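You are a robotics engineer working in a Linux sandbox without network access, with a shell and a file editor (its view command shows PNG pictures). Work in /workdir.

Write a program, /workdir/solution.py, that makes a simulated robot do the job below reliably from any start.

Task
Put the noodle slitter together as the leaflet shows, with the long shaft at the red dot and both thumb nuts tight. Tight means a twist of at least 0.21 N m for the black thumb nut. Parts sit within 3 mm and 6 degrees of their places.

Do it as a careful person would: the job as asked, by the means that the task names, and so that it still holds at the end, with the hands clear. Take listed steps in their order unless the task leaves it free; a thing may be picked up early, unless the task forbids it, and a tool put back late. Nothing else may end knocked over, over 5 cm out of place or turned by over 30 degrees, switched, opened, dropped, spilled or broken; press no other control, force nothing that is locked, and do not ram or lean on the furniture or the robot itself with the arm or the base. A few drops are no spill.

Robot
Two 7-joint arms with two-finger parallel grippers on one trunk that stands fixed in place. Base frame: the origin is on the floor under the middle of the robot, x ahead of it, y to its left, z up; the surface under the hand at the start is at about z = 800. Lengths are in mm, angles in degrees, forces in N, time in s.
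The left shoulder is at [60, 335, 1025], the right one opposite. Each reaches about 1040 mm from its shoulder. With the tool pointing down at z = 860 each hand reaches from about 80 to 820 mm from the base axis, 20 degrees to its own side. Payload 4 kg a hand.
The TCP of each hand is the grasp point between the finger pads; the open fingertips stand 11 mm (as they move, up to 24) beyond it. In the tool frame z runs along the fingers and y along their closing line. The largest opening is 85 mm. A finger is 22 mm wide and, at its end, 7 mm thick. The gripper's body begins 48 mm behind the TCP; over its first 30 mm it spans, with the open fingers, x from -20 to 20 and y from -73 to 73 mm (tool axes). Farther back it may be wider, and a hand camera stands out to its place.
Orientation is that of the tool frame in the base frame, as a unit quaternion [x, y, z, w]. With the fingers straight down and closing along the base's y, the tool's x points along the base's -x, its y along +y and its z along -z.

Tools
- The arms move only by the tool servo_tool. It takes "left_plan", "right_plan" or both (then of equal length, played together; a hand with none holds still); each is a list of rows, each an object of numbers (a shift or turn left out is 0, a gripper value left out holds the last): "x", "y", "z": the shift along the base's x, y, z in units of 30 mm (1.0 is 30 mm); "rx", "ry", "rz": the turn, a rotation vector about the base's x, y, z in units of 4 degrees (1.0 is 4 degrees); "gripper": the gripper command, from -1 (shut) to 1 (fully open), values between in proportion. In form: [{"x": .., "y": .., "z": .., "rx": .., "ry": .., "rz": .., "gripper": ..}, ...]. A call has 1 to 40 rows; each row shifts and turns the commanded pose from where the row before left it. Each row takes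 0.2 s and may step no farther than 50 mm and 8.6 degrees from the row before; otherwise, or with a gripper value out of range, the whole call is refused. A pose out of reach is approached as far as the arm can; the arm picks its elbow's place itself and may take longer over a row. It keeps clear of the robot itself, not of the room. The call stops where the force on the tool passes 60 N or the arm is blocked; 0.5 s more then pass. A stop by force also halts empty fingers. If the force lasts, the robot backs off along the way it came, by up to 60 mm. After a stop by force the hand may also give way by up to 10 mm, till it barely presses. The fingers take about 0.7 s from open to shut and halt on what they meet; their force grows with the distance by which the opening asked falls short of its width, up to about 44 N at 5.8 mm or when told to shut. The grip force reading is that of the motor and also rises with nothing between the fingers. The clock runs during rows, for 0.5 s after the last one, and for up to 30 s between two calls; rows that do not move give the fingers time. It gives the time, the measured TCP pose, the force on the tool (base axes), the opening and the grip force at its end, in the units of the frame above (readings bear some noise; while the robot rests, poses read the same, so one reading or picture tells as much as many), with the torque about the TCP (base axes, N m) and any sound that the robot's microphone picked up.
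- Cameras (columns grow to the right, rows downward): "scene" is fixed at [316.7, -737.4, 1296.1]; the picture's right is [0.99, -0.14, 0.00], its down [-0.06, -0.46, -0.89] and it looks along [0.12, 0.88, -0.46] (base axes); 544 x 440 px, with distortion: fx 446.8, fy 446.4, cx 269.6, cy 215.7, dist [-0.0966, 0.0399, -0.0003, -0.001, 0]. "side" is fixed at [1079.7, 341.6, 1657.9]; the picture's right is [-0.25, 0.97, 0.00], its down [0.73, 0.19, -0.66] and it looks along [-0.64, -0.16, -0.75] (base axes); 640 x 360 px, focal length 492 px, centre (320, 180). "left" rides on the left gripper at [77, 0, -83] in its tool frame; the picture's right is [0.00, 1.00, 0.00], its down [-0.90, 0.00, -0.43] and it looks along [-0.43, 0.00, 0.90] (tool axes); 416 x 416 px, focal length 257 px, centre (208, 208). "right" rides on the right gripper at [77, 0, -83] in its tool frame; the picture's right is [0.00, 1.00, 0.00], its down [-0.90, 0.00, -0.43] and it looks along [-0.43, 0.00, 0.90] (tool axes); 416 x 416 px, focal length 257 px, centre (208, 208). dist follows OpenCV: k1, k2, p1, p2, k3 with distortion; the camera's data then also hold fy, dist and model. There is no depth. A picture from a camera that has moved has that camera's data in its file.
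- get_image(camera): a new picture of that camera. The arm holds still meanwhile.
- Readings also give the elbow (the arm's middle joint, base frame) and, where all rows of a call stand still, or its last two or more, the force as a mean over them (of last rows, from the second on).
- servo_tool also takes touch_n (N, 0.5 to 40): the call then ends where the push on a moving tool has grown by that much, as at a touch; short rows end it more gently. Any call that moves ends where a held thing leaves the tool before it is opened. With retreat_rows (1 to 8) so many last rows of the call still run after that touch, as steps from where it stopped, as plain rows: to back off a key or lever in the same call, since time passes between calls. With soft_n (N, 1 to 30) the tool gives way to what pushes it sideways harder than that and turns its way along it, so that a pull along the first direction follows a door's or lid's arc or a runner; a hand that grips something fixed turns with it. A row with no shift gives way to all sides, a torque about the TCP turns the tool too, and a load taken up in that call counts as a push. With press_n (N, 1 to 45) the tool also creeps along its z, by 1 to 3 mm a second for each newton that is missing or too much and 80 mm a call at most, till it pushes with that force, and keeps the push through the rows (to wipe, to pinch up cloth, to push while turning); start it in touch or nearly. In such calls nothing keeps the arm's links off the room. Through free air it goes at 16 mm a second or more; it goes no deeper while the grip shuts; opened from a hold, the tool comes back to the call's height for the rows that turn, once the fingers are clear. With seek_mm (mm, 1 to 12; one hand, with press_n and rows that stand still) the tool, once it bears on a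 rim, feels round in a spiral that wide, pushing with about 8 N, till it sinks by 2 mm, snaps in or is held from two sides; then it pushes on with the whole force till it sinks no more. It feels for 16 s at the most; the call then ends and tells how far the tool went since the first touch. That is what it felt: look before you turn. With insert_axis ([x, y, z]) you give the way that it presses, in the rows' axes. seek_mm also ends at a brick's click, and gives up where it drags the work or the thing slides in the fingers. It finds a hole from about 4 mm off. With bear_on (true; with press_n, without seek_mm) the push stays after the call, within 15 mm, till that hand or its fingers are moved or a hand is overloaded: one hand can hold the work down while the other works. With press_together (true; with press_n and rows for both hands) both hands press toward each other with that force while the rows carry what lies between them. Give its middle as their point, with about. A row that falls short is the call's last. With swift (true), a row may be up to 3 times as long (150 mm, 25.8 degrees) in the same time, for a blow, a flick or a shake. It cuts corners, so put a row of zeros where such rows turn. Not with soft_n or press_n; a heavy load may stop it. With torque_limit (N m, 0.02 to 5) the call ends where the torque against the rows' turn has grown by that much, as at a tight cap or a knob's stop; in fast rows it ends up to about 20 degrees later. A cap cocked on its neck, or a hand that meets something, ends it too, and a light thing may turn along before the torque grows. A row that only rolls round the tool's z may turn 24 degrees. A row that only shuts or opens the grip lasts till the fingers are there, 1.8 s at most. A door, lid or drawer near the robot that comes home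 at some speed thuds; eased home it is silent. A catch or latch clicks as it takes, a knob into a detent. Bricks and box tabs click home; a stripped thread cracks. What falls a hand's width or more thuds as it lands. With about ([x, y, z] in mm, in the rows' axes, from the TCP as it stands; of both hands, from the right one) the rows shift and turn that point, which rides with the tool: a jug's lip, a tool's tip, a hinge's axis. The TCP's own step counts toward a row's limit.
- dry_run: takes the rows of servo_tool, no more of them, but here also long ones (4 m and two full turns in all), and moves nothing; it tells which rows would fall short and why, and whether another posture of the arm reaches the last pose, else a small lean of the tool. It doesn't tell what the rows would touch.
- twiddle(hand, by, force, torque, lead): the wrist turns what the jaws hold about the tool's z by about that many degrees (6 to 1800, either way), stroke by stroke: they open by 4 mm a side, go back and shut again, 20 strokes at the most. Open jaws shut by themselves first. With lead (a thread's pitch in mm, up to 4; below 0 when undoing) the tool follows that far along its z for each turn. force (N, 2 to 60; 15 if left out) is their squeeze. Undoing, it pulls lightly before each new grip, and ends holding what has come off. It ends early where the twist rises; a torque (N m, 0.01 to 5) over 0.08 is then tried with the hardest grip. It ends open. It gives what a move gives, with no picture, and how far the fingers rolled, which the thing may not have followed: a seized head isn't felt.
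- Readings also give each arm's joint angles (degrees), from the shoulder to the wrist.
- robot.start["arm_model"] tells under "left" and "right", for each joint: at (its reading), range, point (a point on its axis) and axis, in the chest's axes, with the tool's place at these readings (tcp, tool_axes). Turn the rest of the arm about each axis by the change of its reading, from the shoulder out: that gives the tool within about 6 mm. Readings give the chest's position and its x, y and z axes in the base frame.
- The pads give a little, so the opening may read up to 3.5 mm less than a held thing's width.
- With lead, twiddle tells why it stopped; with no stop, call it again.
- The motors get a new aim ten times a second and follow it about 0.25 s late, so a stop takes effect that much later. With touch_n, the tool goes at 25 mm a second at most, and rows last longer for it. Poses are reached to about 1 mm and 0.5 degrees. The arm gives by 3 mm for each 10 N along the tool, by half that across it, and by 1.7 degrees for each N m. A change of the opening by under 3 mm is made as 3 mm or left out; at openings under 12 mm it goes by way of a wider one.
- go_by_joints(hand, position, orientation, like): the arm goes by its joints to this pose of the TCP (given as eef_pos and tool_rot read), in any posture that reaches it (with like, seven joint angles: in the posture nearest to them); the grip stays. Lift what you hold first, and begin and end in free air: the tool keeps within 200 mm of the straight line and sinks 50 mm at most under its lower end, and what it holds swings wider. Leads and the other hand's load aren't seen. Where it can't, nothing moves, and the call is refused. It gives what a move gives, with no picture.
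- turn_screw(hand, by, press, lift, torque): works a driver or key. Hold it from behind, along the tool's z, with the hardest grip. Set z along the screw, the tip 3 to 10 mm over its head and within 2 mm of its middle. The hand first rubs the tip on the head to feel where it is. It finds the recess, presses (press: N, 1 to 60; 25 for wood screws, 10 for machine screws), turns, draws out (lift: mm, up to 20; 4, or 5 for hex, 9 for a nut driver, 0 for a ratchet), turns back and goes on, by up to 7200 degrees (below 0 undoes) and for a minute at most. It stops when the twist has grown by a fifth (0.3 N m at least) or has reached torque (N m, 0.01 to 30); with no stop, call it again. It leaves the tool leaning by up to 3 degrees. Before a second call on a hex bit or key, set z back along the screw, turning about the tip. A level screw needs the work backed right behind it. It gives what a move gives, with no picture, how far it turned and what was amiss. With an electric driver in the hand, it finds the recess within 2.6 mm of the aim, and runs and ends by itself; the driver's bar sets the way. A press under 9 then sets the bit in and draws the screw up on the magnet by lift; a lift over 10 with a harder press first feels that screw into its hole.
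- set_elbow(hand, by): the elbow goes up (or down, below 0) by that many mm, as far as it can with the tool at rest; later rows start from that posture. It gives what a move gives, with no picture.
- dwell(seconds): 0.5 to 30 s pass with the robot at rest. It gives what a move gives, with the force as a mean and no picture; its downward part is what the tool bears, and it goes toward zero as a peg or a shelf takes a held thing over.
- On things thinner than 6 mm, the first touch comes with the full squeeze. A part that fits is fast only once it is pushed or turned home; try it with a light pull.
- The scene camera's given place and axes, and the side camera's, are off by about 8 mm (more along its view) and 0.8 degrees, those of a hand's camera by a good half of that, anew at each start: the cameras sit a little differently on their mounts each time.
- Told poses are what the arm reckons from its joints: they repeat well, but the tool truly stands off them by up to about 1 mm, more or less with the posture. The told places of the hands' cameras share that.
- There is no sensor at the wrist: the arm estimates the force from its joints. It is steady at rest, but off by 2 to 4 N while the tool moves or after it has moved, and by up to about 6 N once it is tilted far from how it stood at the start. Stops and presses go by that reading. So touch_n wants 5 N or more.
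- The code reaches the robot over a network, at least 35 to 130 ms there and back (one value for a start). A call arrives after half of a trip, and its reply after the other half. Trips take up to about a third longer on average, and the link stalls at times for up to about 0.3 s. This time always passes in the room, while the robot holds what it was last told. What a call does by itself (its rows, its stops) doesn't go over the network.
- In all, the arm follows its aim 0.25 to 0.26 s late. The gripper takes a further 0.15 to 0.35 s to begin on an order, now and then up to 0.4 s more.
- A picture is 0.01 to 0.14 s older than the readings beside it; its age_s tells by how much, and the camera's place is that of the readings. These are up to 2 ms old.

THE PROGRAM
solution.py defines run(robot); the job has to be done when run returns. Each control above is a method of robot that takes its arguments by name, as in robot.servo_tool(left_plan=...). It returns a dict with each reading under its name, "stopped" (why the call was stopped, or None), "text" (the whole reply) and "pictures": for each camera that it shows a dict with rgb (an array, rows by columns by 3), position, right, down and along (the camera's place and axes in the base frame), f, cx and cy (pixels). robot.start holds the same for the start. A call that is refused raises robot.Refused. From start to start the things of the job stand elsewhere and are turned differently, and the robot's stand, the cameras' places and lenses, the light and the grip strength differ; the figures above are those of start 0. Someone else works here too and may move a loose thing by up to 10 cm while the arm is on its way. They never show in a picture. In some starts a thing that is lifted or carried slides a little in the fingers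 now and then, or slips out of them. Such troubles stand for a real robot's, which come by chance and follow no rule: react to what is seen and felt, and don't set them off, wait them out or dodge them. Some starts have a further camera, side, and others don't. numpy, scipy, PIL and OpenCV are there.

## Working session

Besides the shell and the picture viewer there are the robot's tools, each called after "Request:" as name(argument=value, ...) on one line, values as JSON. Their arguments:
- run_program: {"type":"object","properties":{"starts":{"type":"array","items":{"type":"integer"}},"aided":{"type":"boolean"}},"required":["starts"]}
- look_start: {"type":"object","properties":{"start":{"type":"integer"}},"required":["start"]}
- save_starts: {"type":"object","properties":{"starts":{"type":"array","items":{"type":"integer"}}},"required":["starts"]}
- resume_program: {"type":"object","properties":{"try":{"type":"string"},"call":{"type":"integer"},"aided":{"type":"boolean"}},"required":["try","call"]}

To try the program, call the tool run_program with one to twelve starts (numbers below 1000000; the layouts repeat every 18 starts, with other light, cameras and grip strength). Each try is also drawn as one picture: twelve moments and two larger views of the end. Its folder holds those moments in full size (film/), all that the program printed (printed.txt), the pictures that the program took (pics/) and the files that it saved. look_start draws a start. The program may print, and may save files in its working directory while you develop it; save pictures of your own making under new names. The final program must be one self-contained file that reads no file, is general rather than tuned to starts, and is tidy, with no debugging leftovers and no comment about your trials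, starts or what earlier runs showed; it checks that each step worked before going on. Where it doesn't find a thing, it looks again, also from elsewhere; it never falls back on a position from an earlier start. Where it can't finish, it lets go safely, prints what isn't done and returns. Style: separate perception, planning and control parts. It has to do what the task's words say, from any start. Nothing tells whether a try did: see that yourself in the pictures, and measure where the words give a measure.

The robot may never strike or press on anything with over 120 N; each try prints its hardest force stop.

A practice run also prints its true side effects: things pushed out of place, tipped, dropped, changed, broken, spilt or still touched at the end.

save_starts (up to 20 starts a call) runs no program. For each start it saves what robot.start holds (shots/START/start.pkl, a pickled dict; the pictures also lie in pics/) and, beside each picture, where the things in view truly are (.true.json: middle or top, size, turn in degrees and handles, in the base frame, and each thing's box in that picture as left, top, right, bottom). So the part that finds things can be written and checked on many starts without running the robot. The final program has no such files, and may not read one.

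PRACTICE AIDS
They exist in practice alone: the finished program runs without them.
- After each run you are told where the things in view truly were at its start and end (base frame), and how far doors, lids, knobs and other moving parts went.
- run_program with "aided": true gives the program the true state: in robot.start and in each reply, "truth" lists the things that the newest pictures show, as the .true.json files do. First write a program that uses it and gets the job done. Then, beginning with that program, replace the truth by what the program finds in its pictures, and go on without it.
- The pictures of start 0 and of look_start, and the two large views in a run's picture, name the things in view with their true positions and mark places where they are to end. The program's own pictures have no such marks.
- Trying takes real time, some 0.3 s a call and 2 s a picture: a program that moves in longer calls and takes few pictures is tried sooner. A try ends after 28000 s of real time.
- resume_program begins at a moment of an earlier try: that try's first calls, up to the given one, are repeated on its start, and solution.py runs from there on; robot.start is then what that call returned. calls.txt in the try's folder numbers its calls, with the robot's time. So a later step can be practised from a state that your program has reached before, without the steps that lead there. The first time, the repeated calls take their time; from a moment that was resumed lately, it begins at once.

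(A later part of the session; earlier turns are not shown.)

Request:
run_program(starts=[59,60,61,62,63,64,65,66,67,69], aided=true)

```text
start 59: the program ran to its end; ended at 1445 s after 554 calls; force stops 1, the hardest at 60 N; side effects: none; picture: runs/026_start59/film.png
truly, at the start (base frame, mm): slitter frame middle [444.0, 220.0, 865.0], turned -175.0 degrees; short shaft middle [615.0, 524.0, 861.0], turned -121.0 degrees; long shaft middle [590.0, 481.0, 871.0], turned -121.0 degrees; steel slitting ring middle [650.0, 308.0, 806.0], turned 146.0 degrees; blue spacer middle [684.0, 204.0, 806.0], turned 163.0 degrees; steel slitting ring middle [347.0, 581.0, 806.0], turned -171.0 degrees; blue spacer middle [513.0, -144.0, 806.0], turned 142.0 degrees; steel slitting ring middle [539.0, 675.0, 806.0], turned -39.0 degrees; blue spacer middle [681.0, -149.0, 806.0], turned -10.0 degrees; steel slitting ring middle [397.0, 446.0, 806.0], turned -118.0 degrees; blue spacer middle [610.0, 176.0, 806.0], turned 94.0 degrees; steel slitting ring middle [807.0, 534.0, 806.0], turned -90.0 degrees; blue spacer middle [457.0, -82.0, 806.0], turned 157.0 degrees; red gear middle [383.0, 341.0, 806.0], turned -117.0 degrees; red gear middle [435.0, 29.0, 806.0], turned -46.0 degrees; bearing plate middle [558.0, 39.0, 805.0], turned -105.0 degrees
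truly, at the end (base frame, mm): slitter frame middle [444.0, 220.0, 865.0], turned -175.0 degrees; short shaft middle [464.0, 222.0, 869.0], turned -161.0 degrees; long shaft middle [424.0, 219.0, 879.0], turned -85.0 degrees; steel slitting ring middle [464.0, 222.0, 832.0], turned -159.0 degrees; blue spacer middle [464.0, 222.0, 844.0], turned -28.0 degrees; steel slitting ring middle [464.0, 222.0, 856.0], turned 147.0 degrees; blue spacer middle [464.0, 222.0, 869.0], turned -170.0 degrees; steel slitting ring middle [424.0, 219.0, 869.0], turned -66.0 degrees; blue spacer middle [424.0, 219.0, 881.0], turned 55.0 degrees; steel slitting ring middle [424.0, 218.0, 844.0], turned -133.0 degrees; blue spacer middle [424.0, 218.0, 832.0], turned 162.0 degrees; steel slitting ring middle [464.0, 222.0, 881.0], turned -72.0 degrees; blue spacer middle [424.0, 218.0, 857.0], turned -152.0 degrees; red gear middle [464.0, 222.0, 893.0], turned -121.0 degrees; red gear middle [424.0, 219.0, 893.0], turned 6.0 degrees; bearing plate middle [444.0, 220.0, 907.0], turned 5.0 degrees
#267 Trouble with the ring: the ring slipped out of the fingers
#470 Trouble with the nut: the right arm was stopped: stopped in row 18 (right hand): the force on the tool passed 
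#552 The slitter is assembled.
END calls 552 t 1445.4 pecks ['s15'] untwists 2

start 60: the program ran to its end; ended at 1696 s after 640 calls; force stops 0; side effects: none; picture: runs/026_start60/film.png
truly, at the start (base frame, mm): slitter frame middle [547.0, 94.0, 865.0], turned -30.0 degrees; short shaft middle [646.0, 457.0, 861.0], turned -87.0 degrees; long shaft middle [649.0, 408.0, 871.0], turned -87.0 degrees; steel slitting ring middle [494.0, 523.0, 806.0], turned 49.0 degrees; blue spacer middle [507.0, -148.0, 806.0], turned 3.0 degrees; steel slitting ring middle [434.0, 320.0, 806.0], turned -6.0 degrees; blue spacer middle [460.0, -350.0, 806.0], turned 31.0 degrees; steel slitting ring middle [356.0, 416.0, 806.0], turned -27.0 degrees; blue spacer middle [363.0, -235.0, 806.0], turned -40.0 degrees; steel slitting ring middle [492.0, 433.0, 806.0], turned 76.0 degrees; blue spacer middle [521.0, 292.0, 806.0], turned -145.0 degrees; steel slitting ring middle [401.0, 156.0, 806.0], turned -90.0 degrees; blue spacer middle [408.0, -140.0, 806.0], turned 29.0 degrees; red gear middle [645.0, -154.0, 806.0], turned -54.0 degrees; red gear middle [710.0, -233.0, 806.0], turned 130.0 degrees; bearing plate middle [493.0, -54.0, 805.0], turned 9.0 degrees
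truly, at the end (base frame, mm): slitter frame middle [547.0, 94.0, 865.0], turned -30.0 degrees; short shaft middle [530.0, 104.0, 869.0], turned 169.0 degrees; long shaft middle [565.0, 84.0, 879.0], turned -120.0 degrees; steel slitting ring middle [530.0, 104.0, 881.0], turned -12.0 degrees; blue spacer middle [530.0, 104.0, 844.0], turned 15.0 degrees; steel slitting ring middle [564.0, 84.0, 844.0], turned -37.0 degrees; blue spacer middle [530.0, 104.0, 869.0], turned 78.0 degrees; steel slitting ring middle [564.0, 84.0, 869.0], turned -76.0 degrees; blue spacer middle [565.0, 84.0, 881.0], turned 23.0 degrees; steel slitting ring middle [529.0, 104.0, 856.0], turned 31.0 degrees; blue spacer middle [564.0, 84.0, 832.0], turned -156.0 degrees; steel slitting ring middle [530.0, 104.0, 832.0], turned 60.0 degrees; blue spacer middle [564.0, 84.0, 857.0], turned 59.0 degrees; red gear middle [530.0, 104.0, 893.0], turned 3.0 degrees; red gear middle [565.0, 84.0, 893.0], turned -165.0 degrees; bearing plate middle [547.0, 95.0, 907.0], turned -30.0 degrees
#215 Trouble with the spacer: the fingers missed the spacer
#424 Trouble with the bush: the bush slipped out of the fingers
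#640 The slitter is assembled.
END calls 640 t 1695.6 pecks [] untwists 3

start 61: the program ran to its end; ended at 1637 s after 625 calls; force stops 0; side effects: none; picture: runs/026_start61/film.png
truly, at the start (base frame, mm): slitter frame middle [485.0, 187.0, 865.0], turned -94.0 degrees; short shaft middle [584.0, 458.0, 861.0], turned -66.0 degrees; long shaft middle [604.0, 413.0, 871.0], turned -66.0 degrees; steel slitting ring middle [323.0, 230.0, 806.0], turned -90.0 degrees; blue spacer middle [548.0, 57.0, 806.0], turned -88.0 degrees; steel slitting ring middle [532.0, 612.0, 806.0], turned -121.0 degrees; blue spacer middle [341.0, -101.0, 806.0], turned 92.0 degrees; steel slitting ring middle [321.0, 533.0, 806.0], turned 66.0 degrees; blue spacer middle [604.0, 44.0, 806.0], turned 4.0 degrees; steel slitting ring middle [344.0, 403.0, 806.0], turned 134.0 degrees; blue spacer middle [527.0, -146.0, 806.0], turned 152.0 degrees; steel slitting ring middle [657.0, 209.0, 806.0], turned -58.0 degrees; blue spacer middle [407.0, -123.0, 806.0], turned 142.0 degrees; red gear middle [502.0, -8.0, 806.0], turned 71.0 degrees; red gear middle [475.0, -262.0, 806.0], turned 4.0 degrees; bearing plate middle [673.0, -209.0, 805.0], turned 36.0 degrees
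truly, at the end (base frame, mm): slitter frame middle [485.0, 187.0, 865.0], turned -94.0 degrees; short shaft middle [486.0, 207.0, 869.0], turned -117.0 degrees; long shaft middle [483.0, 167.0, 879.0], turned 176.0 degrees; steel slitting ring middle [486.0, 207.0, 832.0], turned -169.0 degrees; blue spacer middle [483.0, 167.0, 832.0], turned -139.0 degrees; steel slitting ring middle [486.0, 207.0, 881.0], turned 115.0 degrees; blue spacer middle [486.0, 207.0, 869.0], turned 71.0 degrees; steel slitting ring middle [483.0, 167.0, 869.0], turned -57.0 degrees; blue spacer middle [486.0, 207.0, 844.0], turned -50.0 degrees; steel slitting ring middle [486.0, 207.0, 856.0], turned 25.0 degrees; blue spacer middle [483.0, 167.0, 881.0], turned 102.0 degrees; steel slitting ring middle [484.0, 167.0, 844.0], turned -2.0 degrees; blue spacer middle [483.0, 167.0, 857.0], turned 103.0 degrees; red gear middle [486.0, 207.0, 893.0], turned 7.0 degrees; red gear middle [483.0, 167.0, 893.0], turned -50.0 degrees; bearing plate middle [485.0, 187.0, 907.0], turned -94.0 degrees
#309 Trouble with the gear: the gear slipped out of the fingers
#387 Trouble with the plate: the plate slipped out of the fingers
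#455 Trouble with the bush: the bush slipped out of the fingers
#625 The slitter is assembled.
END calls 625 t 1636.9 pecks [] untwists 4

start 62: the program ran to its end; ended at 1350 s after 522 calls; force stops 0; side effects: none; picture: runs/026_start62/film.png
truly, at the start (base frame, mm): slitter frame middle [524.0, 104.0, 865.0], turned -145.0 degrees; short shaft middle [543.0, 532.0, 861.0], turned -101.0 degrees; long shaft middle [534.0, 483.0, 871.0], turned -101.0 degrees; steel slitting ring middle [330.0, 593.0, 806.0], turned -115.0 degrees; blue spacer middle [459.0, -25.0, 806.0], turned 88.0 degrees; steel slitting ring middle [316.0, 277.0, 806.0], turned 113.0 degrees; blue spacer middle [535.0, -296.0, 806.0], turned 90.0 degrees; steel slitting ring middle [272.0, 438.0, 806.0], turned 71.0 degrees; blue spacer middle [353.0, 140.0, 806.0], turned 71.0 degrees; steel slitting ring middle [355.0, 404.0, 806.0], turned 12.0 degrees; blue spacer middle [324.0, -133.0, 806.0], turned 166.0 degrees; steel slitting ring middle [461.0, 269.0, 806.0], turned 77.0 degrees; blue spacer middle [277.0, 152.0, 806.0], turned 26.0 degrees; red gear middle [401.0, -197.0, 806.0], turned 112.0 degrees; red gear middle [285.0, 23.0, 806.0], turned -33.0 degrees; bearing plate middle [562.0, -184.0, 805.0], turned 12.0 degrees
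truly, at the end (base frame, mm): slitter frame middle [524.0, 104.0, 865.0], turned -145.0 degrees; short shaft middle [541.0, 115.0, 869.0], turned -126.0 degrees; long shaft middle [508.0, 93.0, 879.0], turned -56.0 degrees; steel slitting ring middle [541.0, 116.0, 881.0], turned -126.0 degrees; blue spacer middle [508.0, 92.0, 832.0], turned -158.0 degrees; steel slitting ring middle [508.0, 92.0, 844.0], turned 179.0 degrees; blue spacer middle [508.0, 92.0, 881.0], turned -160.0 degrees; steel slitting ring middle [508.0, 92.0, 869.0], turned 79.0 degrees; blue spacer middle [541.0, 115.0, 844.0], turned 150.0 degrees; steel slitting ring middle [541.0, 116.0, 856.0], turned 33.0 degrees; blue spacer middle [541.0, 116.0, 869.0], turned -100.0 degrees; steel slitting ring middle [541.0, 115.0, 832.0], turned 129.0 degrees; blue spacer middle [508.0, 92.0, 857.0], turned 111.0 degrees; red gear middle [508.0, 92.0, 893.0], turned -167.0 degrees; red gear middle [541.0, 115.0, 893.0], turned 69.0 degrees; bearing plate middle [525.0, 104.0, 907.0], turned 36.0 degrees
#126 Trouble with the ring: the ring is not where it was
#522 The slitter is assembled.
END calls 522 t 1350.3 pecks [] untwists 2

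start 63: the program ran to its end; ended at 1302 s after 483 calls; force stops 0; side effects: none; picture: runs/026_start63/film.png
truly, at the start (base frame, mm): slitter frame middle [427.0, 204.0, 865.0], turned 89.0 degrees; short shaft middle [475.0, 518.0, 861.0], turned -81.0 degrees; long shaft middle [483.0, 469.0, 871.0], turned -81.0 degrees; steel slitting ring middle [503.0, 592.0, 806.0], turned 166.0 degrees; blue spacer middle [328.0, 110.0, 806.0], turned 171.0 degrees; steel slitting ring middle [347.0, 507.0, 806.0], turned -103.0 degrees; blue spacer middle [308.0, -107.0, 806.0], turned -6.0 degrees; steel slitting ring middle [293.0, 404.0, 806.0], turned 6.0 degrees; blue spacer middle [274.0, -178.0, 806.0], turned 139.0 degrees; steel slitting ring middle [378.0, 372.0, 806.0], turned -110.0 degrees; blue spacer middle [575.0, 217.0, 806.0], turned -22.0 degrees; steel slitting ring middle [356.0, 591.0, 806.0], turned -39.0 degrees; blue spacer middle [269.0, 121.0, 806.0], turned 94.0 degrees; red gear middle [434.0, -287.0, 806.0], turned 32.0 degrees; red gear middle [391.0, -152.0, 806.0], turned -60.0 degrees; bearing plate middle [492.0, 13.0, 805.0], turned 155.0 degrees
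truly, at the end (base frame, mm): slitter frame middle [427.0, 204.0, 865.0], turned 89.0 degrees; short shaft middle [427.0, 184.0, 869.0], turned 114.0 degrees; long shaft middle [428.0, 224.0, 879.0], turned 179.0 degrees; steel slitting ring middle [427.0, 184.0, 881.0], turned 30.0 degrees; blue spacer middle [428.0, 224.0, 832.0], turned 128.0 degrees; steel slitting ring middle [427.0, 184.0, 856.0], turned 133.0 degrees; blue spacer middle [427.0, 184.0, 869.0], turned -37.0 degrees; steel slitting ring middle [428.0, 224.0, 844.0], turned -104.0 degrees; blue spacer middle [428.0, 224.0, 881.0], turned 108.0 degrees; steel slitting ring middle [427.0, 184.0, 832.0], turned 171.0 degrees; blue spacer middle [427.0, 184.0, 844.0], turned -49.0 degrees; steel slitting ring middle [428.0, 224.0, 869.0], turned -174.0 degrees; blue spacer middle [428.0, 224.0, 857.0], turned 47.0 degrees; red gear middle [428.0, 224.0, 893.0], turned -23.0 degrees; red gear middle [428.0, 184.0, 893.0], turned -102.0 degrees; bearing plate middle [428.0, 205.0, 907.0], turned 89.0 degrees
#145 Trouble with the spacer: the fingers missed the spacer
#483 The slitter is assembled.
END calls 483 t 1301.8 pecks [] untwists 2

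start 64: the program ran to its end; ended at 2181 s after 836 calls; force stops 0; side effects: none; picture: runs/026_start64/film.png
truly, at the start (base frame, mm): slitter frame middle [488.0, 200.0, 865.0], turned -92.0 degrees; short shaft middle [585.0, 535.0, 861.0], turned -101.0 degrees; long shaft middle [576.0, 485.0, 871.0], turned -101.0 degrees; steel slitting ring middle [607.0, 269.0, 806.0], turned -124.0 degrees; blue spacer middle [346.0, 101.0, 806.0], turned -131.0 degrees; steel slitting ring middle [428.0, 655.0, 806.0], turned 51.0 degrees; blue spacer middle [327.0, -186.0, 806.0], turned -94.0 degrees; steel slitting ring middle [465.0, 479.0, 806.0], turned 31.0 degrees; blue spacer middle [355.0, -48.0, 806.0], turned 33.0 degrees; steel slitting ring middle [620.0, 177.0, 806.0], turned 147.0 degrees; blue spacer middle [285.0, -100.0, 806.0], turned 55.0 degrees; steel slitting ring middle [388.0, 524.0, 806.0], turned 113.0 degrees; blue spacer middle [625.0, -166.0, 806.0], turned 178.0 degrees; red gear middle [356.0, 170.0, 806.0], turned -100.0 degrees; red gear middle [440.0, 6.0, 806.0], turned -94.0 degrees; bearing plate middle [458.0, -189.0, 805.0], turned -63.0 degrees
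truly, at the end (base frame, mm): slitter frame middle [488.0, 200.0, 865.0], turned -92.0 degrees; short shaft middle [489.0, 220.0, 869.0], turned 107.0 degrees; long shaft middle [487.0, 180.0, 879.0], turned 178.0 degrees; steel slitting ring middle [488.0, 180.0, 844.0], turned 141.0 degrees; blue spacer middle [488.0, 180.0, 832.0], turned -166.0 degrees; steel slitting ring middle [489.0, 220.0, 881.0], turned -77.0 degrees; blue spacer middle [489.0, 220.0, 869.0], turned -126.0 degrees; steel slitting ring middle [489.0, 220.0, 856.0], turned -46.0 degrees; blue spacer middle [489.0, 220.0, 844.0], turned -19.0 degrees; steel slitting ring middle [489.0, 220.0, 832.0], turned 77.0 degrees; blue spacer middle [488.0, 180.0, 857.0], turned 20.0 degrees; steel slitting ring middle [488.0, 180.0, 869.0], turned -11.0 degrees; blue spacer middle [488.0, 180.0, 881.0], turned 116.0 degrees; red gear middle [489.0, 220.0, 893.0], turned -148.0 degrees; red gear middle [487.0, 180.0, 893.0], turned -137.0 degrees; bearing plate middle [488.0, 201.0, 907.0], turned -92.0 degrees
#51 Trouble with the short shaft: the short shaft slipped out of the fingers
#162 Trouble with the long shaft: the long shaft slipped out of the fingers
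#344 Trouble with the long shaft: the long shaft did not go on
#523 Trouble with the ring: the ring slipped out of the fingers
#835 The slitter is assembled.
END calls 835 t 2181.1 pecks [1, 1, 1, 1, 1, 1, 1, 1, 1, 1] untwists 7

start 65: the program ran to its end; ended at 1374 s after 512 calls; force stops 0; side effects: none; picture: runs/026_start65/film.png
truly, at the start (base frame, mm): slitter frame middle [550.0, 98.0, 865.0], turned -86.0 degrees; short shaft middle [599.0, 425.0, 861.0], turned -106.0 degrees; long shaft middle [585.0, 377.0, 871.0], turned -106.0 degrees; steel slitting ring middle [365.0, 455.0, 806.0], turned -107.0 degrees; blue spacer middle [437.0, 247.0, 806.0], turned 88.0 degrees; steel slitting ring middle [339.0, 228.0, 806.0], turned -83.0 degrees; blue spacer middle [312.0, -100.0, 806.0], turned 120.0 degrees; steel slitting ring middle [449.0, 335.0, 806.0], turned -167.0 degrees; blue spacer middle [550.0, -246.0, 806.0], turned -73.0 degrees; steel slitting ring middle [333.0, 533.0, 806.0], turned -167.0 degrees; blue spacer middle [378.0, -122.0, 806.0], turned 29.0 degrees; steel slitting ring middle [325.0, 367.0, 806.0], turned -79.0 degrees; blue spacer middle [371.0, 45.0, 806.0], turned -116.0 degrees; red gear middle [452.0, -8.0, 806.0], turned -168.0 degrees; red gear middle [614.0, -48.0, 806.0], turned -5.0 degrees; bearing plate middle [537.0, -149.0, 805.0], turned -9.0 degrees
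truly, at the end (base frame, mm): slitter frame middle [550.0, 98.0, 865.0], turned -86.0 degrees; short shaft middle [549.0, 118.0, 869.0], turned 108.0 degrees; long shaft middle [551.0, 78.0, 879.0], turned -176.0 degrees; steel slitting ring middle [552.0, 78.0, 869.0], turned -179.0 degrees; blue spacer middle [551.0, 78.0, 832.0], turned 34.0 degrees; steel slitting ring middle [549.0, 118.0, 832.0], turned -157.0 degrees; blue spacer middle [548.0, 118.0, 869.0], turned 94.0 degrees; steel slitting ring middle [552.0, 78.0, 844.0], turned 112.0 degrees; blue spacer middle [552.0, 78.0, 881.0], turned -127.0 degrees; steel slitting ring middle [548.0, 118.0, 881.0], turned 78.0 degrees; blue spacer middle [552.0, 78.0, 857.0], turned 2.0 degrees; steel slitting ring middle [548.0, 118.0, 856.0], turned -163.0 degrees; blue spacer middle [548.0, 118.0, 844.0], turned -161.0 degrees; red gear middle [549.0, 118.0, 893.0], turned 151.0 degrees; red gear middle [552.0, 78.0, 893.0], turned -63.0 degrees; bearing plate middle [551.0, 98.0, 907.0], turned -86.0 degrees
#248 Trouble with the spacer: the spacer is not where it was
#512 The slitter is assembled.
END calls 512 t 1373.9 pecks [17] untwists 1

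start 66: the program ran to its end; ended at 1382 s after 508 calls; force stops 0; side effects: none; picture: runs/026_start66/film.png
truly, at the start (base frame, mm): slitter frame middle [661.0, 181.0, 865.0], turned -110.0 degrees; short shaft middle [651.0, 510.0, 861.0], turned -74.0 degrees; long shaft middle [664.0, 462.0, 871.0], turned -74.0 degrees; steel slitting ring middle [469.0, 401.0, 806.0], turned -117.0 degrees; blue spacer middle [644.0, 31.0, 806.0], turned 33.0 degrees; steel slitting ring middle [559.0, 475.0, 806.0], turned 109.0 degrees; blue spacer middle [495.0, -339.0, 806.0], turned -160.0 degrees; steel slitting ring middle [435.0, 237.0, 806.0], turned -24.0 degrees; blue spacer middle [539.0, 178.0, 806.0], turned -160.0 degrees; steel slitting ring middle [568.0, 399.0, 806.0], turned 164.0 degrees; blue spacer middle [418.0, 329.0, 806.0], turned 51.0 degrees; steel slitting ring middle [470.0, 570.0, 806.0], turned -79.0 degrees; blue spacer middle [570.0, -228.0, 806.0], turned 15.0 degrees; red gear middle [454.0, -150.0, 806.0], turned 52.0 degrees; red gear middle [419.0, -59.0, 806.0], turned 32.0 degrees; bearing plate middle [637.0, -93.0, 805.0], turned -20.0 degrees
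truly, at the end (base frame, mm): slitter frame middle [661.0, 181.0, 865.0], turned -110.0 degrees; short shaft middle [668.0, 200.0, 869.0], turned -96.0 degrees; long shaft middle [654.0, 162.0, 879.0], turned -19.0 degrees; steel slitting ring middle [668.0, 200.0, 856.0], turned -65.0 degrees; blue spacer middle [668.0, 200.0, 844.0], turned -166.0 degrees; steel slitting ring middle [654.0, 162.0, 869.0], turned 166.0 degrees; blue spacer middle [654.0, 162.0, 881.0], turned -16.0 degrees; steel slitting ring middle [668.0, 200.0, 832.0], turned 52.0 degrees; blue spacer middle [654.0, 162.0, 832.0], turned -18.0 degrees; steel slitting ring middle [654.0, 162.0, 844.0], turned -80.0 degrees; blue spacer middle [654.0, 162.0, 857.0], turned 113.0 degrees; steel slitting ring middle [669.0, 200.0, 881.0], turned -39.0 degrees; blue spacer middle [668.0, 200.0, 869.0], turned 145.0 degrees; red gear middle [654.0, 162.0, 893.0], turned 160.0 degrees; red gear middle [668.0, 200.0, 893.0], turned 149.0 degrees; bearing plate middle [662.0, 181.0, 907.0], turned 70.0 degrees
#364 Trouble with the bush: the fingers missed the bush
#508 The slitter is assembled.
END calls 508 t 1381.7 pecks [] untwists None

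start 67: the program ran to its end; ended at 1299 s after 470 calls; force stops 0; side effects: none; picture: runs/026_start67/film.png
truly, at the start (base frame, mm): slitter frame middle [441.0, 219.0, 865.0], turned -98.0 degrees; short shaft middle [644.0, 525.0, 861.0], turned -88.0 degrees; long shaft middle [646.0, 475.0, 871.0], turned -88.0 degrees; steel slitting ring middle [388.0, 564.0, 806.0], turned -146.0 degrees; blue spacer middle [553.0, -198.0, 806.0], turned -109.0 degrees; steel slitting ring middle [550.0, 337.0, 806.0], turned -162.0 degrees; blue spacer middle [335.0, -213.0, 806.0], turned 83.0 degrees; steel slitting ring middle [589.0, 630.0, 806.0], turned 169.0 degrees; blue spacer middle [536.0, -273.0, 806.0], turned -24.0 degrees; steel slitting ring middle [485.0, 611.0, 806.0], turned 127.0 degrees; blue spacer middle [300.0, 12.0, 806.0], turned 126.0 degrees; steel slitting ring middle [302.0, 543.0, 806.0], turned -61.0 degrees; blue spacer middle [310.0, 95.0, 806.0], turned -179.0 degrees; red gear middle [375.0, -86.0, 806.0], turned -25.0 degrees; red gear middle [406.0, 45.0, 806.0], turned 107.0 degrees; bearing plate middle [630.0, -76.0, 805.0], turned 82.0 degrees
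truly, at the end (base frame, mm): slitter frame middle [441.0, 219.0, 865.0], turned -98.0 degrees; short shaft middle [444.0, 239.0, 869.0], turned 99.0 degrees; long shaft middle [437.0, 200.0, 879.0], turned 172.0 degrees; steel slitting ring middle [438.0, 200.0, 844.0], turned 87.0 degrees; blue spacer middle [444.0, 239.0, 869.0], turned -147.0 degrees; steel slitting ring middle [443.0, 239.0, 832.0], turned 35.0 degrees; blue spacer middle [438.0, 199.0, 857.0], turned 43.0 degrees; steel slitting ring middle [444.0, 239.0, 881.0], turned 40.0 degrees; blue spacer middle [437.0, 200.0, 881.0], turned -48.0 degrees; steel slitting ring middle [437.0, 199.0, 869.0], turned 2.0 degrees; blue spacer middle [444.0, 239.0, 844.0], turned 90.0 degrees; steel slitting ring middle [444.0, 239.0, 856.0], turned 158.0 degrees; blue spacer middle [438.0, 200.0, 832.0], turned 122.0 degrees; red gear middle [437.0, 200.0, 893.0], turned -98.0 degrees; red gear middle [444.0, 239.0, 893.0], turned 47.0 degrees; bearing plate middle [440.0, 220.0, 907.0], turned -98.0 degrees
#470 The slitter is assembled.
END calls 470 t 1299.2 pecks [] untwists None

start 69: the program ran to its end; ended at 1387 s after 544 calls; force stops 0; side effects: none; picture: runs/026_start69/film.png
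truly, at the start (base frame, mm): slitter frame middle [616.0, 56.0, 865.0], turned -1.0 degrees; short shaft middle [636.0, 368.0, 861.0], turned -93.0 degrees; long shaft middle [633.0, 318.0, 871.0], turned -93.0 degrees; steel slitting ring middle [414.0, 165.0, 806.0], turned -77.0 degrees; blue spacer middle [665.0, -55.0, 806.0], turned -41.0 degrees; steel slitting ring middle [589.0, 496.0, 806.0], turned -22.0 degrees; blue spacer middle [361.0, 18.0, 806.0], turned 20.0 degrees; steel slitting ring middle [373.0, 418.0, 806.0], turned -167.0 degrees; blue spacer middle [559.0, -381.0, 806.0], turned -52.0 degrees; steel slitting ring middle [518.0, 178.0, 806.0], turned -81.0 degrees; blue spacer middle [476.0, 31.0, 806.0], turned 120.0 degrees; steel slitting ring middle [442.0, 305.0, 806.0], turned 89.0 degrees; blue spacer middle [472.0, -168.0, 806.0], turned -116.0 degrees; red gear middle [562.0, -280.0, 806.0], turned -145.0 degrees; red gear middle [492.0, -48.0, 806.0], turned 129.0 degrees; bearing plate middle [697.0, -206.0, 805.0], turned -108.0 degrees
truly, at the end (base frame, mm): slitter frame middle [584.0, 57.0, 865.0], turned -1.0 degrees; short shaft middle [564.0, 57.0, 869.0], turned -170.0 degrees; long shaft middle [604.0, 56.0, 879.0], turned -91.0 degrees; steel slitting ring middle [604.0, 56.0, 844.0], turned -40.0 degrees; blue spacer middle [564.0, 57.0, 869.0], turned 2.0 degrees; steel slitting ring middle [565.0, 57.0, 881.0], turned -38.0 degrees; blue spacer middle [604.0, 56.0, 832.0], turned 68.0 degrees; steel slitting ring middle [604.0, 56.0, 869.0], turned 175.0 degrees; blue spacer middle [604.0, 56.0, 881.0], turned 22.0 degrees; steel slitting ring middle [564.0, 57.0, 832.0], turned -48.0 degrees; blue spacer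 middle [604.0, 56.0, 857.0], turned -15.0 degrees; steel slitting ring middle [564.0, 57.0, 856.0], turned 136.0 degrees; blue spacer middle [564.0, 57.0, 844.0], turned -78.0 degrees; red gear middle [604.0, 56.0, 893.0], turned -69.0 degrees; red gear middle [565.0, 57.0, 893.0], turned 168.0 degrees; bearing plate middle [584.0, 57.0, 907.0], turned 179.0 degrees
#544 The slitter is assembled.
END calls 544 t 1387.4 pecks [] untwists 1
```

```bash
cd /workdir; rm -rf old/src_026; cp -r src old/src_026; awk '/step 18 build/,/step 19 build/' runs/026_start59/log.txt | grep -v "stop=  stops so far" | cut -c1-250 | head -24; echo; sed -n 1,22p runs/026_start69/log.txt | cut -c1-220
```

```text
== call 464 t=1083.9 step 18 build nut
  #469 untwist right load=None [-105.   17.  -96.   92.   17.   90.    8.] -> [38. 11. -3. 77.  0. 92.  0.]
  #470 servo_tool {} pos [312.0, 253.8, 912.1] F [1.1, 0.3, 1.5] Tz 0.01 w 65.5 stop=row 18 (right hand): the force on the tool passed its limit at 60 N (the readings are from after the stop)  stops so far: 1, the hardest at 60 N
>> Trouble with the nut: the right arm was stopped: stopped in row 18 (right hand): the force on the tool passed its limit at 60 N (the readings are from after the stop); the commanded pose is now the measured one
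== call 470 t=1110.0 step 18 recover nut
  #471 grip 82 -> 82.5 pos [310.9 254.7 914.7]
  #472 grip 85 -> 85.1 pos [ 329.9  519.7 1119.8]
  stock table 799.8 (array([444.12, 220.7 , 799.84]), -174.9) (array([583.8 , 472.55, 799.84]), -120.9) 2 built 18 lack {}
  PLACES [([428.0, 100.0], 0.19), ([882.0, 456.0], 0.12), ([834.0, 24.0], 0.11), ([498.0, 106.0], 0.1)]
  fit#492 refit_loose nut m=0.80 pos [308.86 250.48 799.84] d [-0.06 -2.41  0.  ] yaw 0.0 (+0.0) tilt 0.0
  #495 grip 0 -> 29.6 pos [309.1 250.5 828.2]
  #498 servo_tool {'touch_n': 6} pos [360.1, 50.7, 828.4] F [0.2, -0.7, 2.4] Tz 0.16 w 29.6 stop=row 13 (right hand): TOUCH  stops so far: 1, the hardest at 60 N
  #499 dwell stops so far: 1, the hardest at 60 N
  release nut at [ 98.7  161.75   0.2 ]
  #500 grip 46 -> 45.5 pos [360.2  50.9 828.4]
  #501 SET DOWN nut [360.3   50.78 807.88] tilt 0 lean 0
  fit#504 refit_loose nut m=0.87 pos [359.65  50.79 799.84] d [-1.08  1.24  0.  ] yaw -45.3 (+0.0) tilt 0.3
  #507 grip 0 -> 29.6 pos [359.1  50.9 828.7]
  fit#510 find_load nut m=0.61 pos [488.71 224.61 959.83] d [-0.03  0.3   0.  ] yaw 4.7 (+0.0) tilt 0.1
  fit#510 find_load nut m=0.78 pos [488.49 224.56 960.44] d [-0.24  0.25  0.6 ] yaw 4.7 (+0.0) tilt 0.6
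  fit#510 trim_frame frame m=0.76 pos [443.25 220.58 799.84] d [-0.87 -0.12  0.  ] yaw -174.9 (+0.0) tilt 0.0 TRUE [444.0, 220.0, 865.0] foot 800.0 yaw -175.0 tilt 0
  tip#510 stud tip m=0.76 off [-0.11 -0.09  0.  ] yaw -0.0
  #512 line_up in 1: err [-0.27 -0.48  0.39] yaw 0.13 lean 0.2
  #513 servo_tool {'touch_n': 6} pos [517.9, 226.9, 948.7] F [-1.5, -1.2, 0.4] Tz -0.08 w 29.6 stop=row 9 (left hand): TOUCH  stops so far: 1, the hardest at 60 N

  stock table 792.8 (array([616.94,  53.4 , 792.82]), -0.9) (array([635.76, 308.04, 792.82]), -93.4) 20 built 0 lack {}
  #38 servo_tool {'touch_n': 6} pos [495.0, 381.6, 824.1] F [0.6, -0.1, 2.2] Tz 0.22 w 20.0 stop=row 14 (left hand): TOUCH  
  #41 servo_tool {'touch_n': 6} pos [405.1, -55.3, 824.1] F [2.2, 0.9, 1.7] Tz 0.18 w 19.7 stop=row 14 (left hand): TOUCH  
  stock table 800.0 (array([615.99,  54.5 , 799.99]), -0.9) (array([633.13, 306.98, 799.99]), -93.4) 20 built 0 lack {}
  #44 servo_tool {'touch_n': 8.0} pos [541.1, 56.3, 889.0] F [1.5, 0.3, 2.6] Tz 0.03 w 39.7 stop=  
  #45 grip 0 -> 14.9 pos [541.3  56.  889.3]
  #46 servo_tool {'touch_n': 35} pos [504.5, 57.1, 887.6] F [11.7, 1.3, 0.0] Tz 0.02 w 14.9 stop=  
  #47 grip 31 -> 30.8 pos [504.5  57.1 887.7]
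  stock table 800.0 (array([583.84,  55.79, 799.99]), -0.9) (array([633.01, 307.11, 799.99]), -93.4) 20 built 0 lack {}
== call 66 t=170.6 step 0 build short shaft
  fit#68 refit_loose rack m=0.59 pos [633.1  307.07 799.99] d [ 0.09 -0.04  0.  ] yaw -93.3 (+0.1) tilt 0.0
  fit#68 refit_loose short shaft m=0.55 pos [636.52 366.99 805.98] d [ 0.06 -0.14  0.  ] yaw -93.3 (-0.0) tilt 0.0 TRUE [636.0, 368.0, 861.0] foot 806.0 yaw -93.0 tilt 0
  #70 servo_tool {'touch_n': 8.0} pos [636.5, 366.8, 890.4] F [2.2, -0.1, 1.3] Tz 0.18 w 29.7 stop=  
  #71 grip 0 -> 11.6 pos [636.4 366.4 890.5]
  fit#73 rack_hangs rack m=0.49 pos [633.03 307.02 800.33] d [-0.07 -0.05  0.34] yaw -93.7 (-0.3) tilt 0.4
  fit#73 rack_hangs rack m=0.21 pos [631.34 307.45 829.72] d [-1.76  0.38 -0.27] yaw -93.2 (+0.1) tilt 0.1
  fit#75 find_load short shaft m=0.51 pos [404.09 -54.93 859.48] d [ 0.16 -0.25  0.  ] yaw -136.6 (+0.0) tilt 0.3 TRUE [405.0, -54.0, 914.0] foot 859.0 yaw -137.0 tilt 0
  fit#75 find_load short shaft m=0.57 pos [404.14 -54.94 859.99] d [ 0.21 -0.26  0.51] yaw -136.6 (-0.0) tilt 0.3 TRUE [405.0, -54.0, 914.0] foot 859.0 yaw -137.0 tilt 0
  fit#77 trim_frame frame m=0.73 pos [583.94  55.74 799.99] d [ 0.1  -0.05  0.  ] yaw -0.9 (+0.0) tilt 0.0 TRUE [584.0, 57.0, 865.0] foot 800.0 yaw -1.0 tilt 0
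  #79 servo_tool {'touch_n': 6} pos [563.8, 86.4, 898.5] F [1.8, 1.5, 2.4] Tz 0.28 w 11.6 stop=row 18 (left hand): TOUCH  
  #83 line_up in 1: err [-0.14  0.05 -0.1 ] yaw 0.30 lean -0.2
  #84 servo_tool {'touch_n': 6} pos [563.9, 55.9, 903.5] F [1.5, 0.2, 0.3] Tz 0.12 w 11.6 stop=  
```

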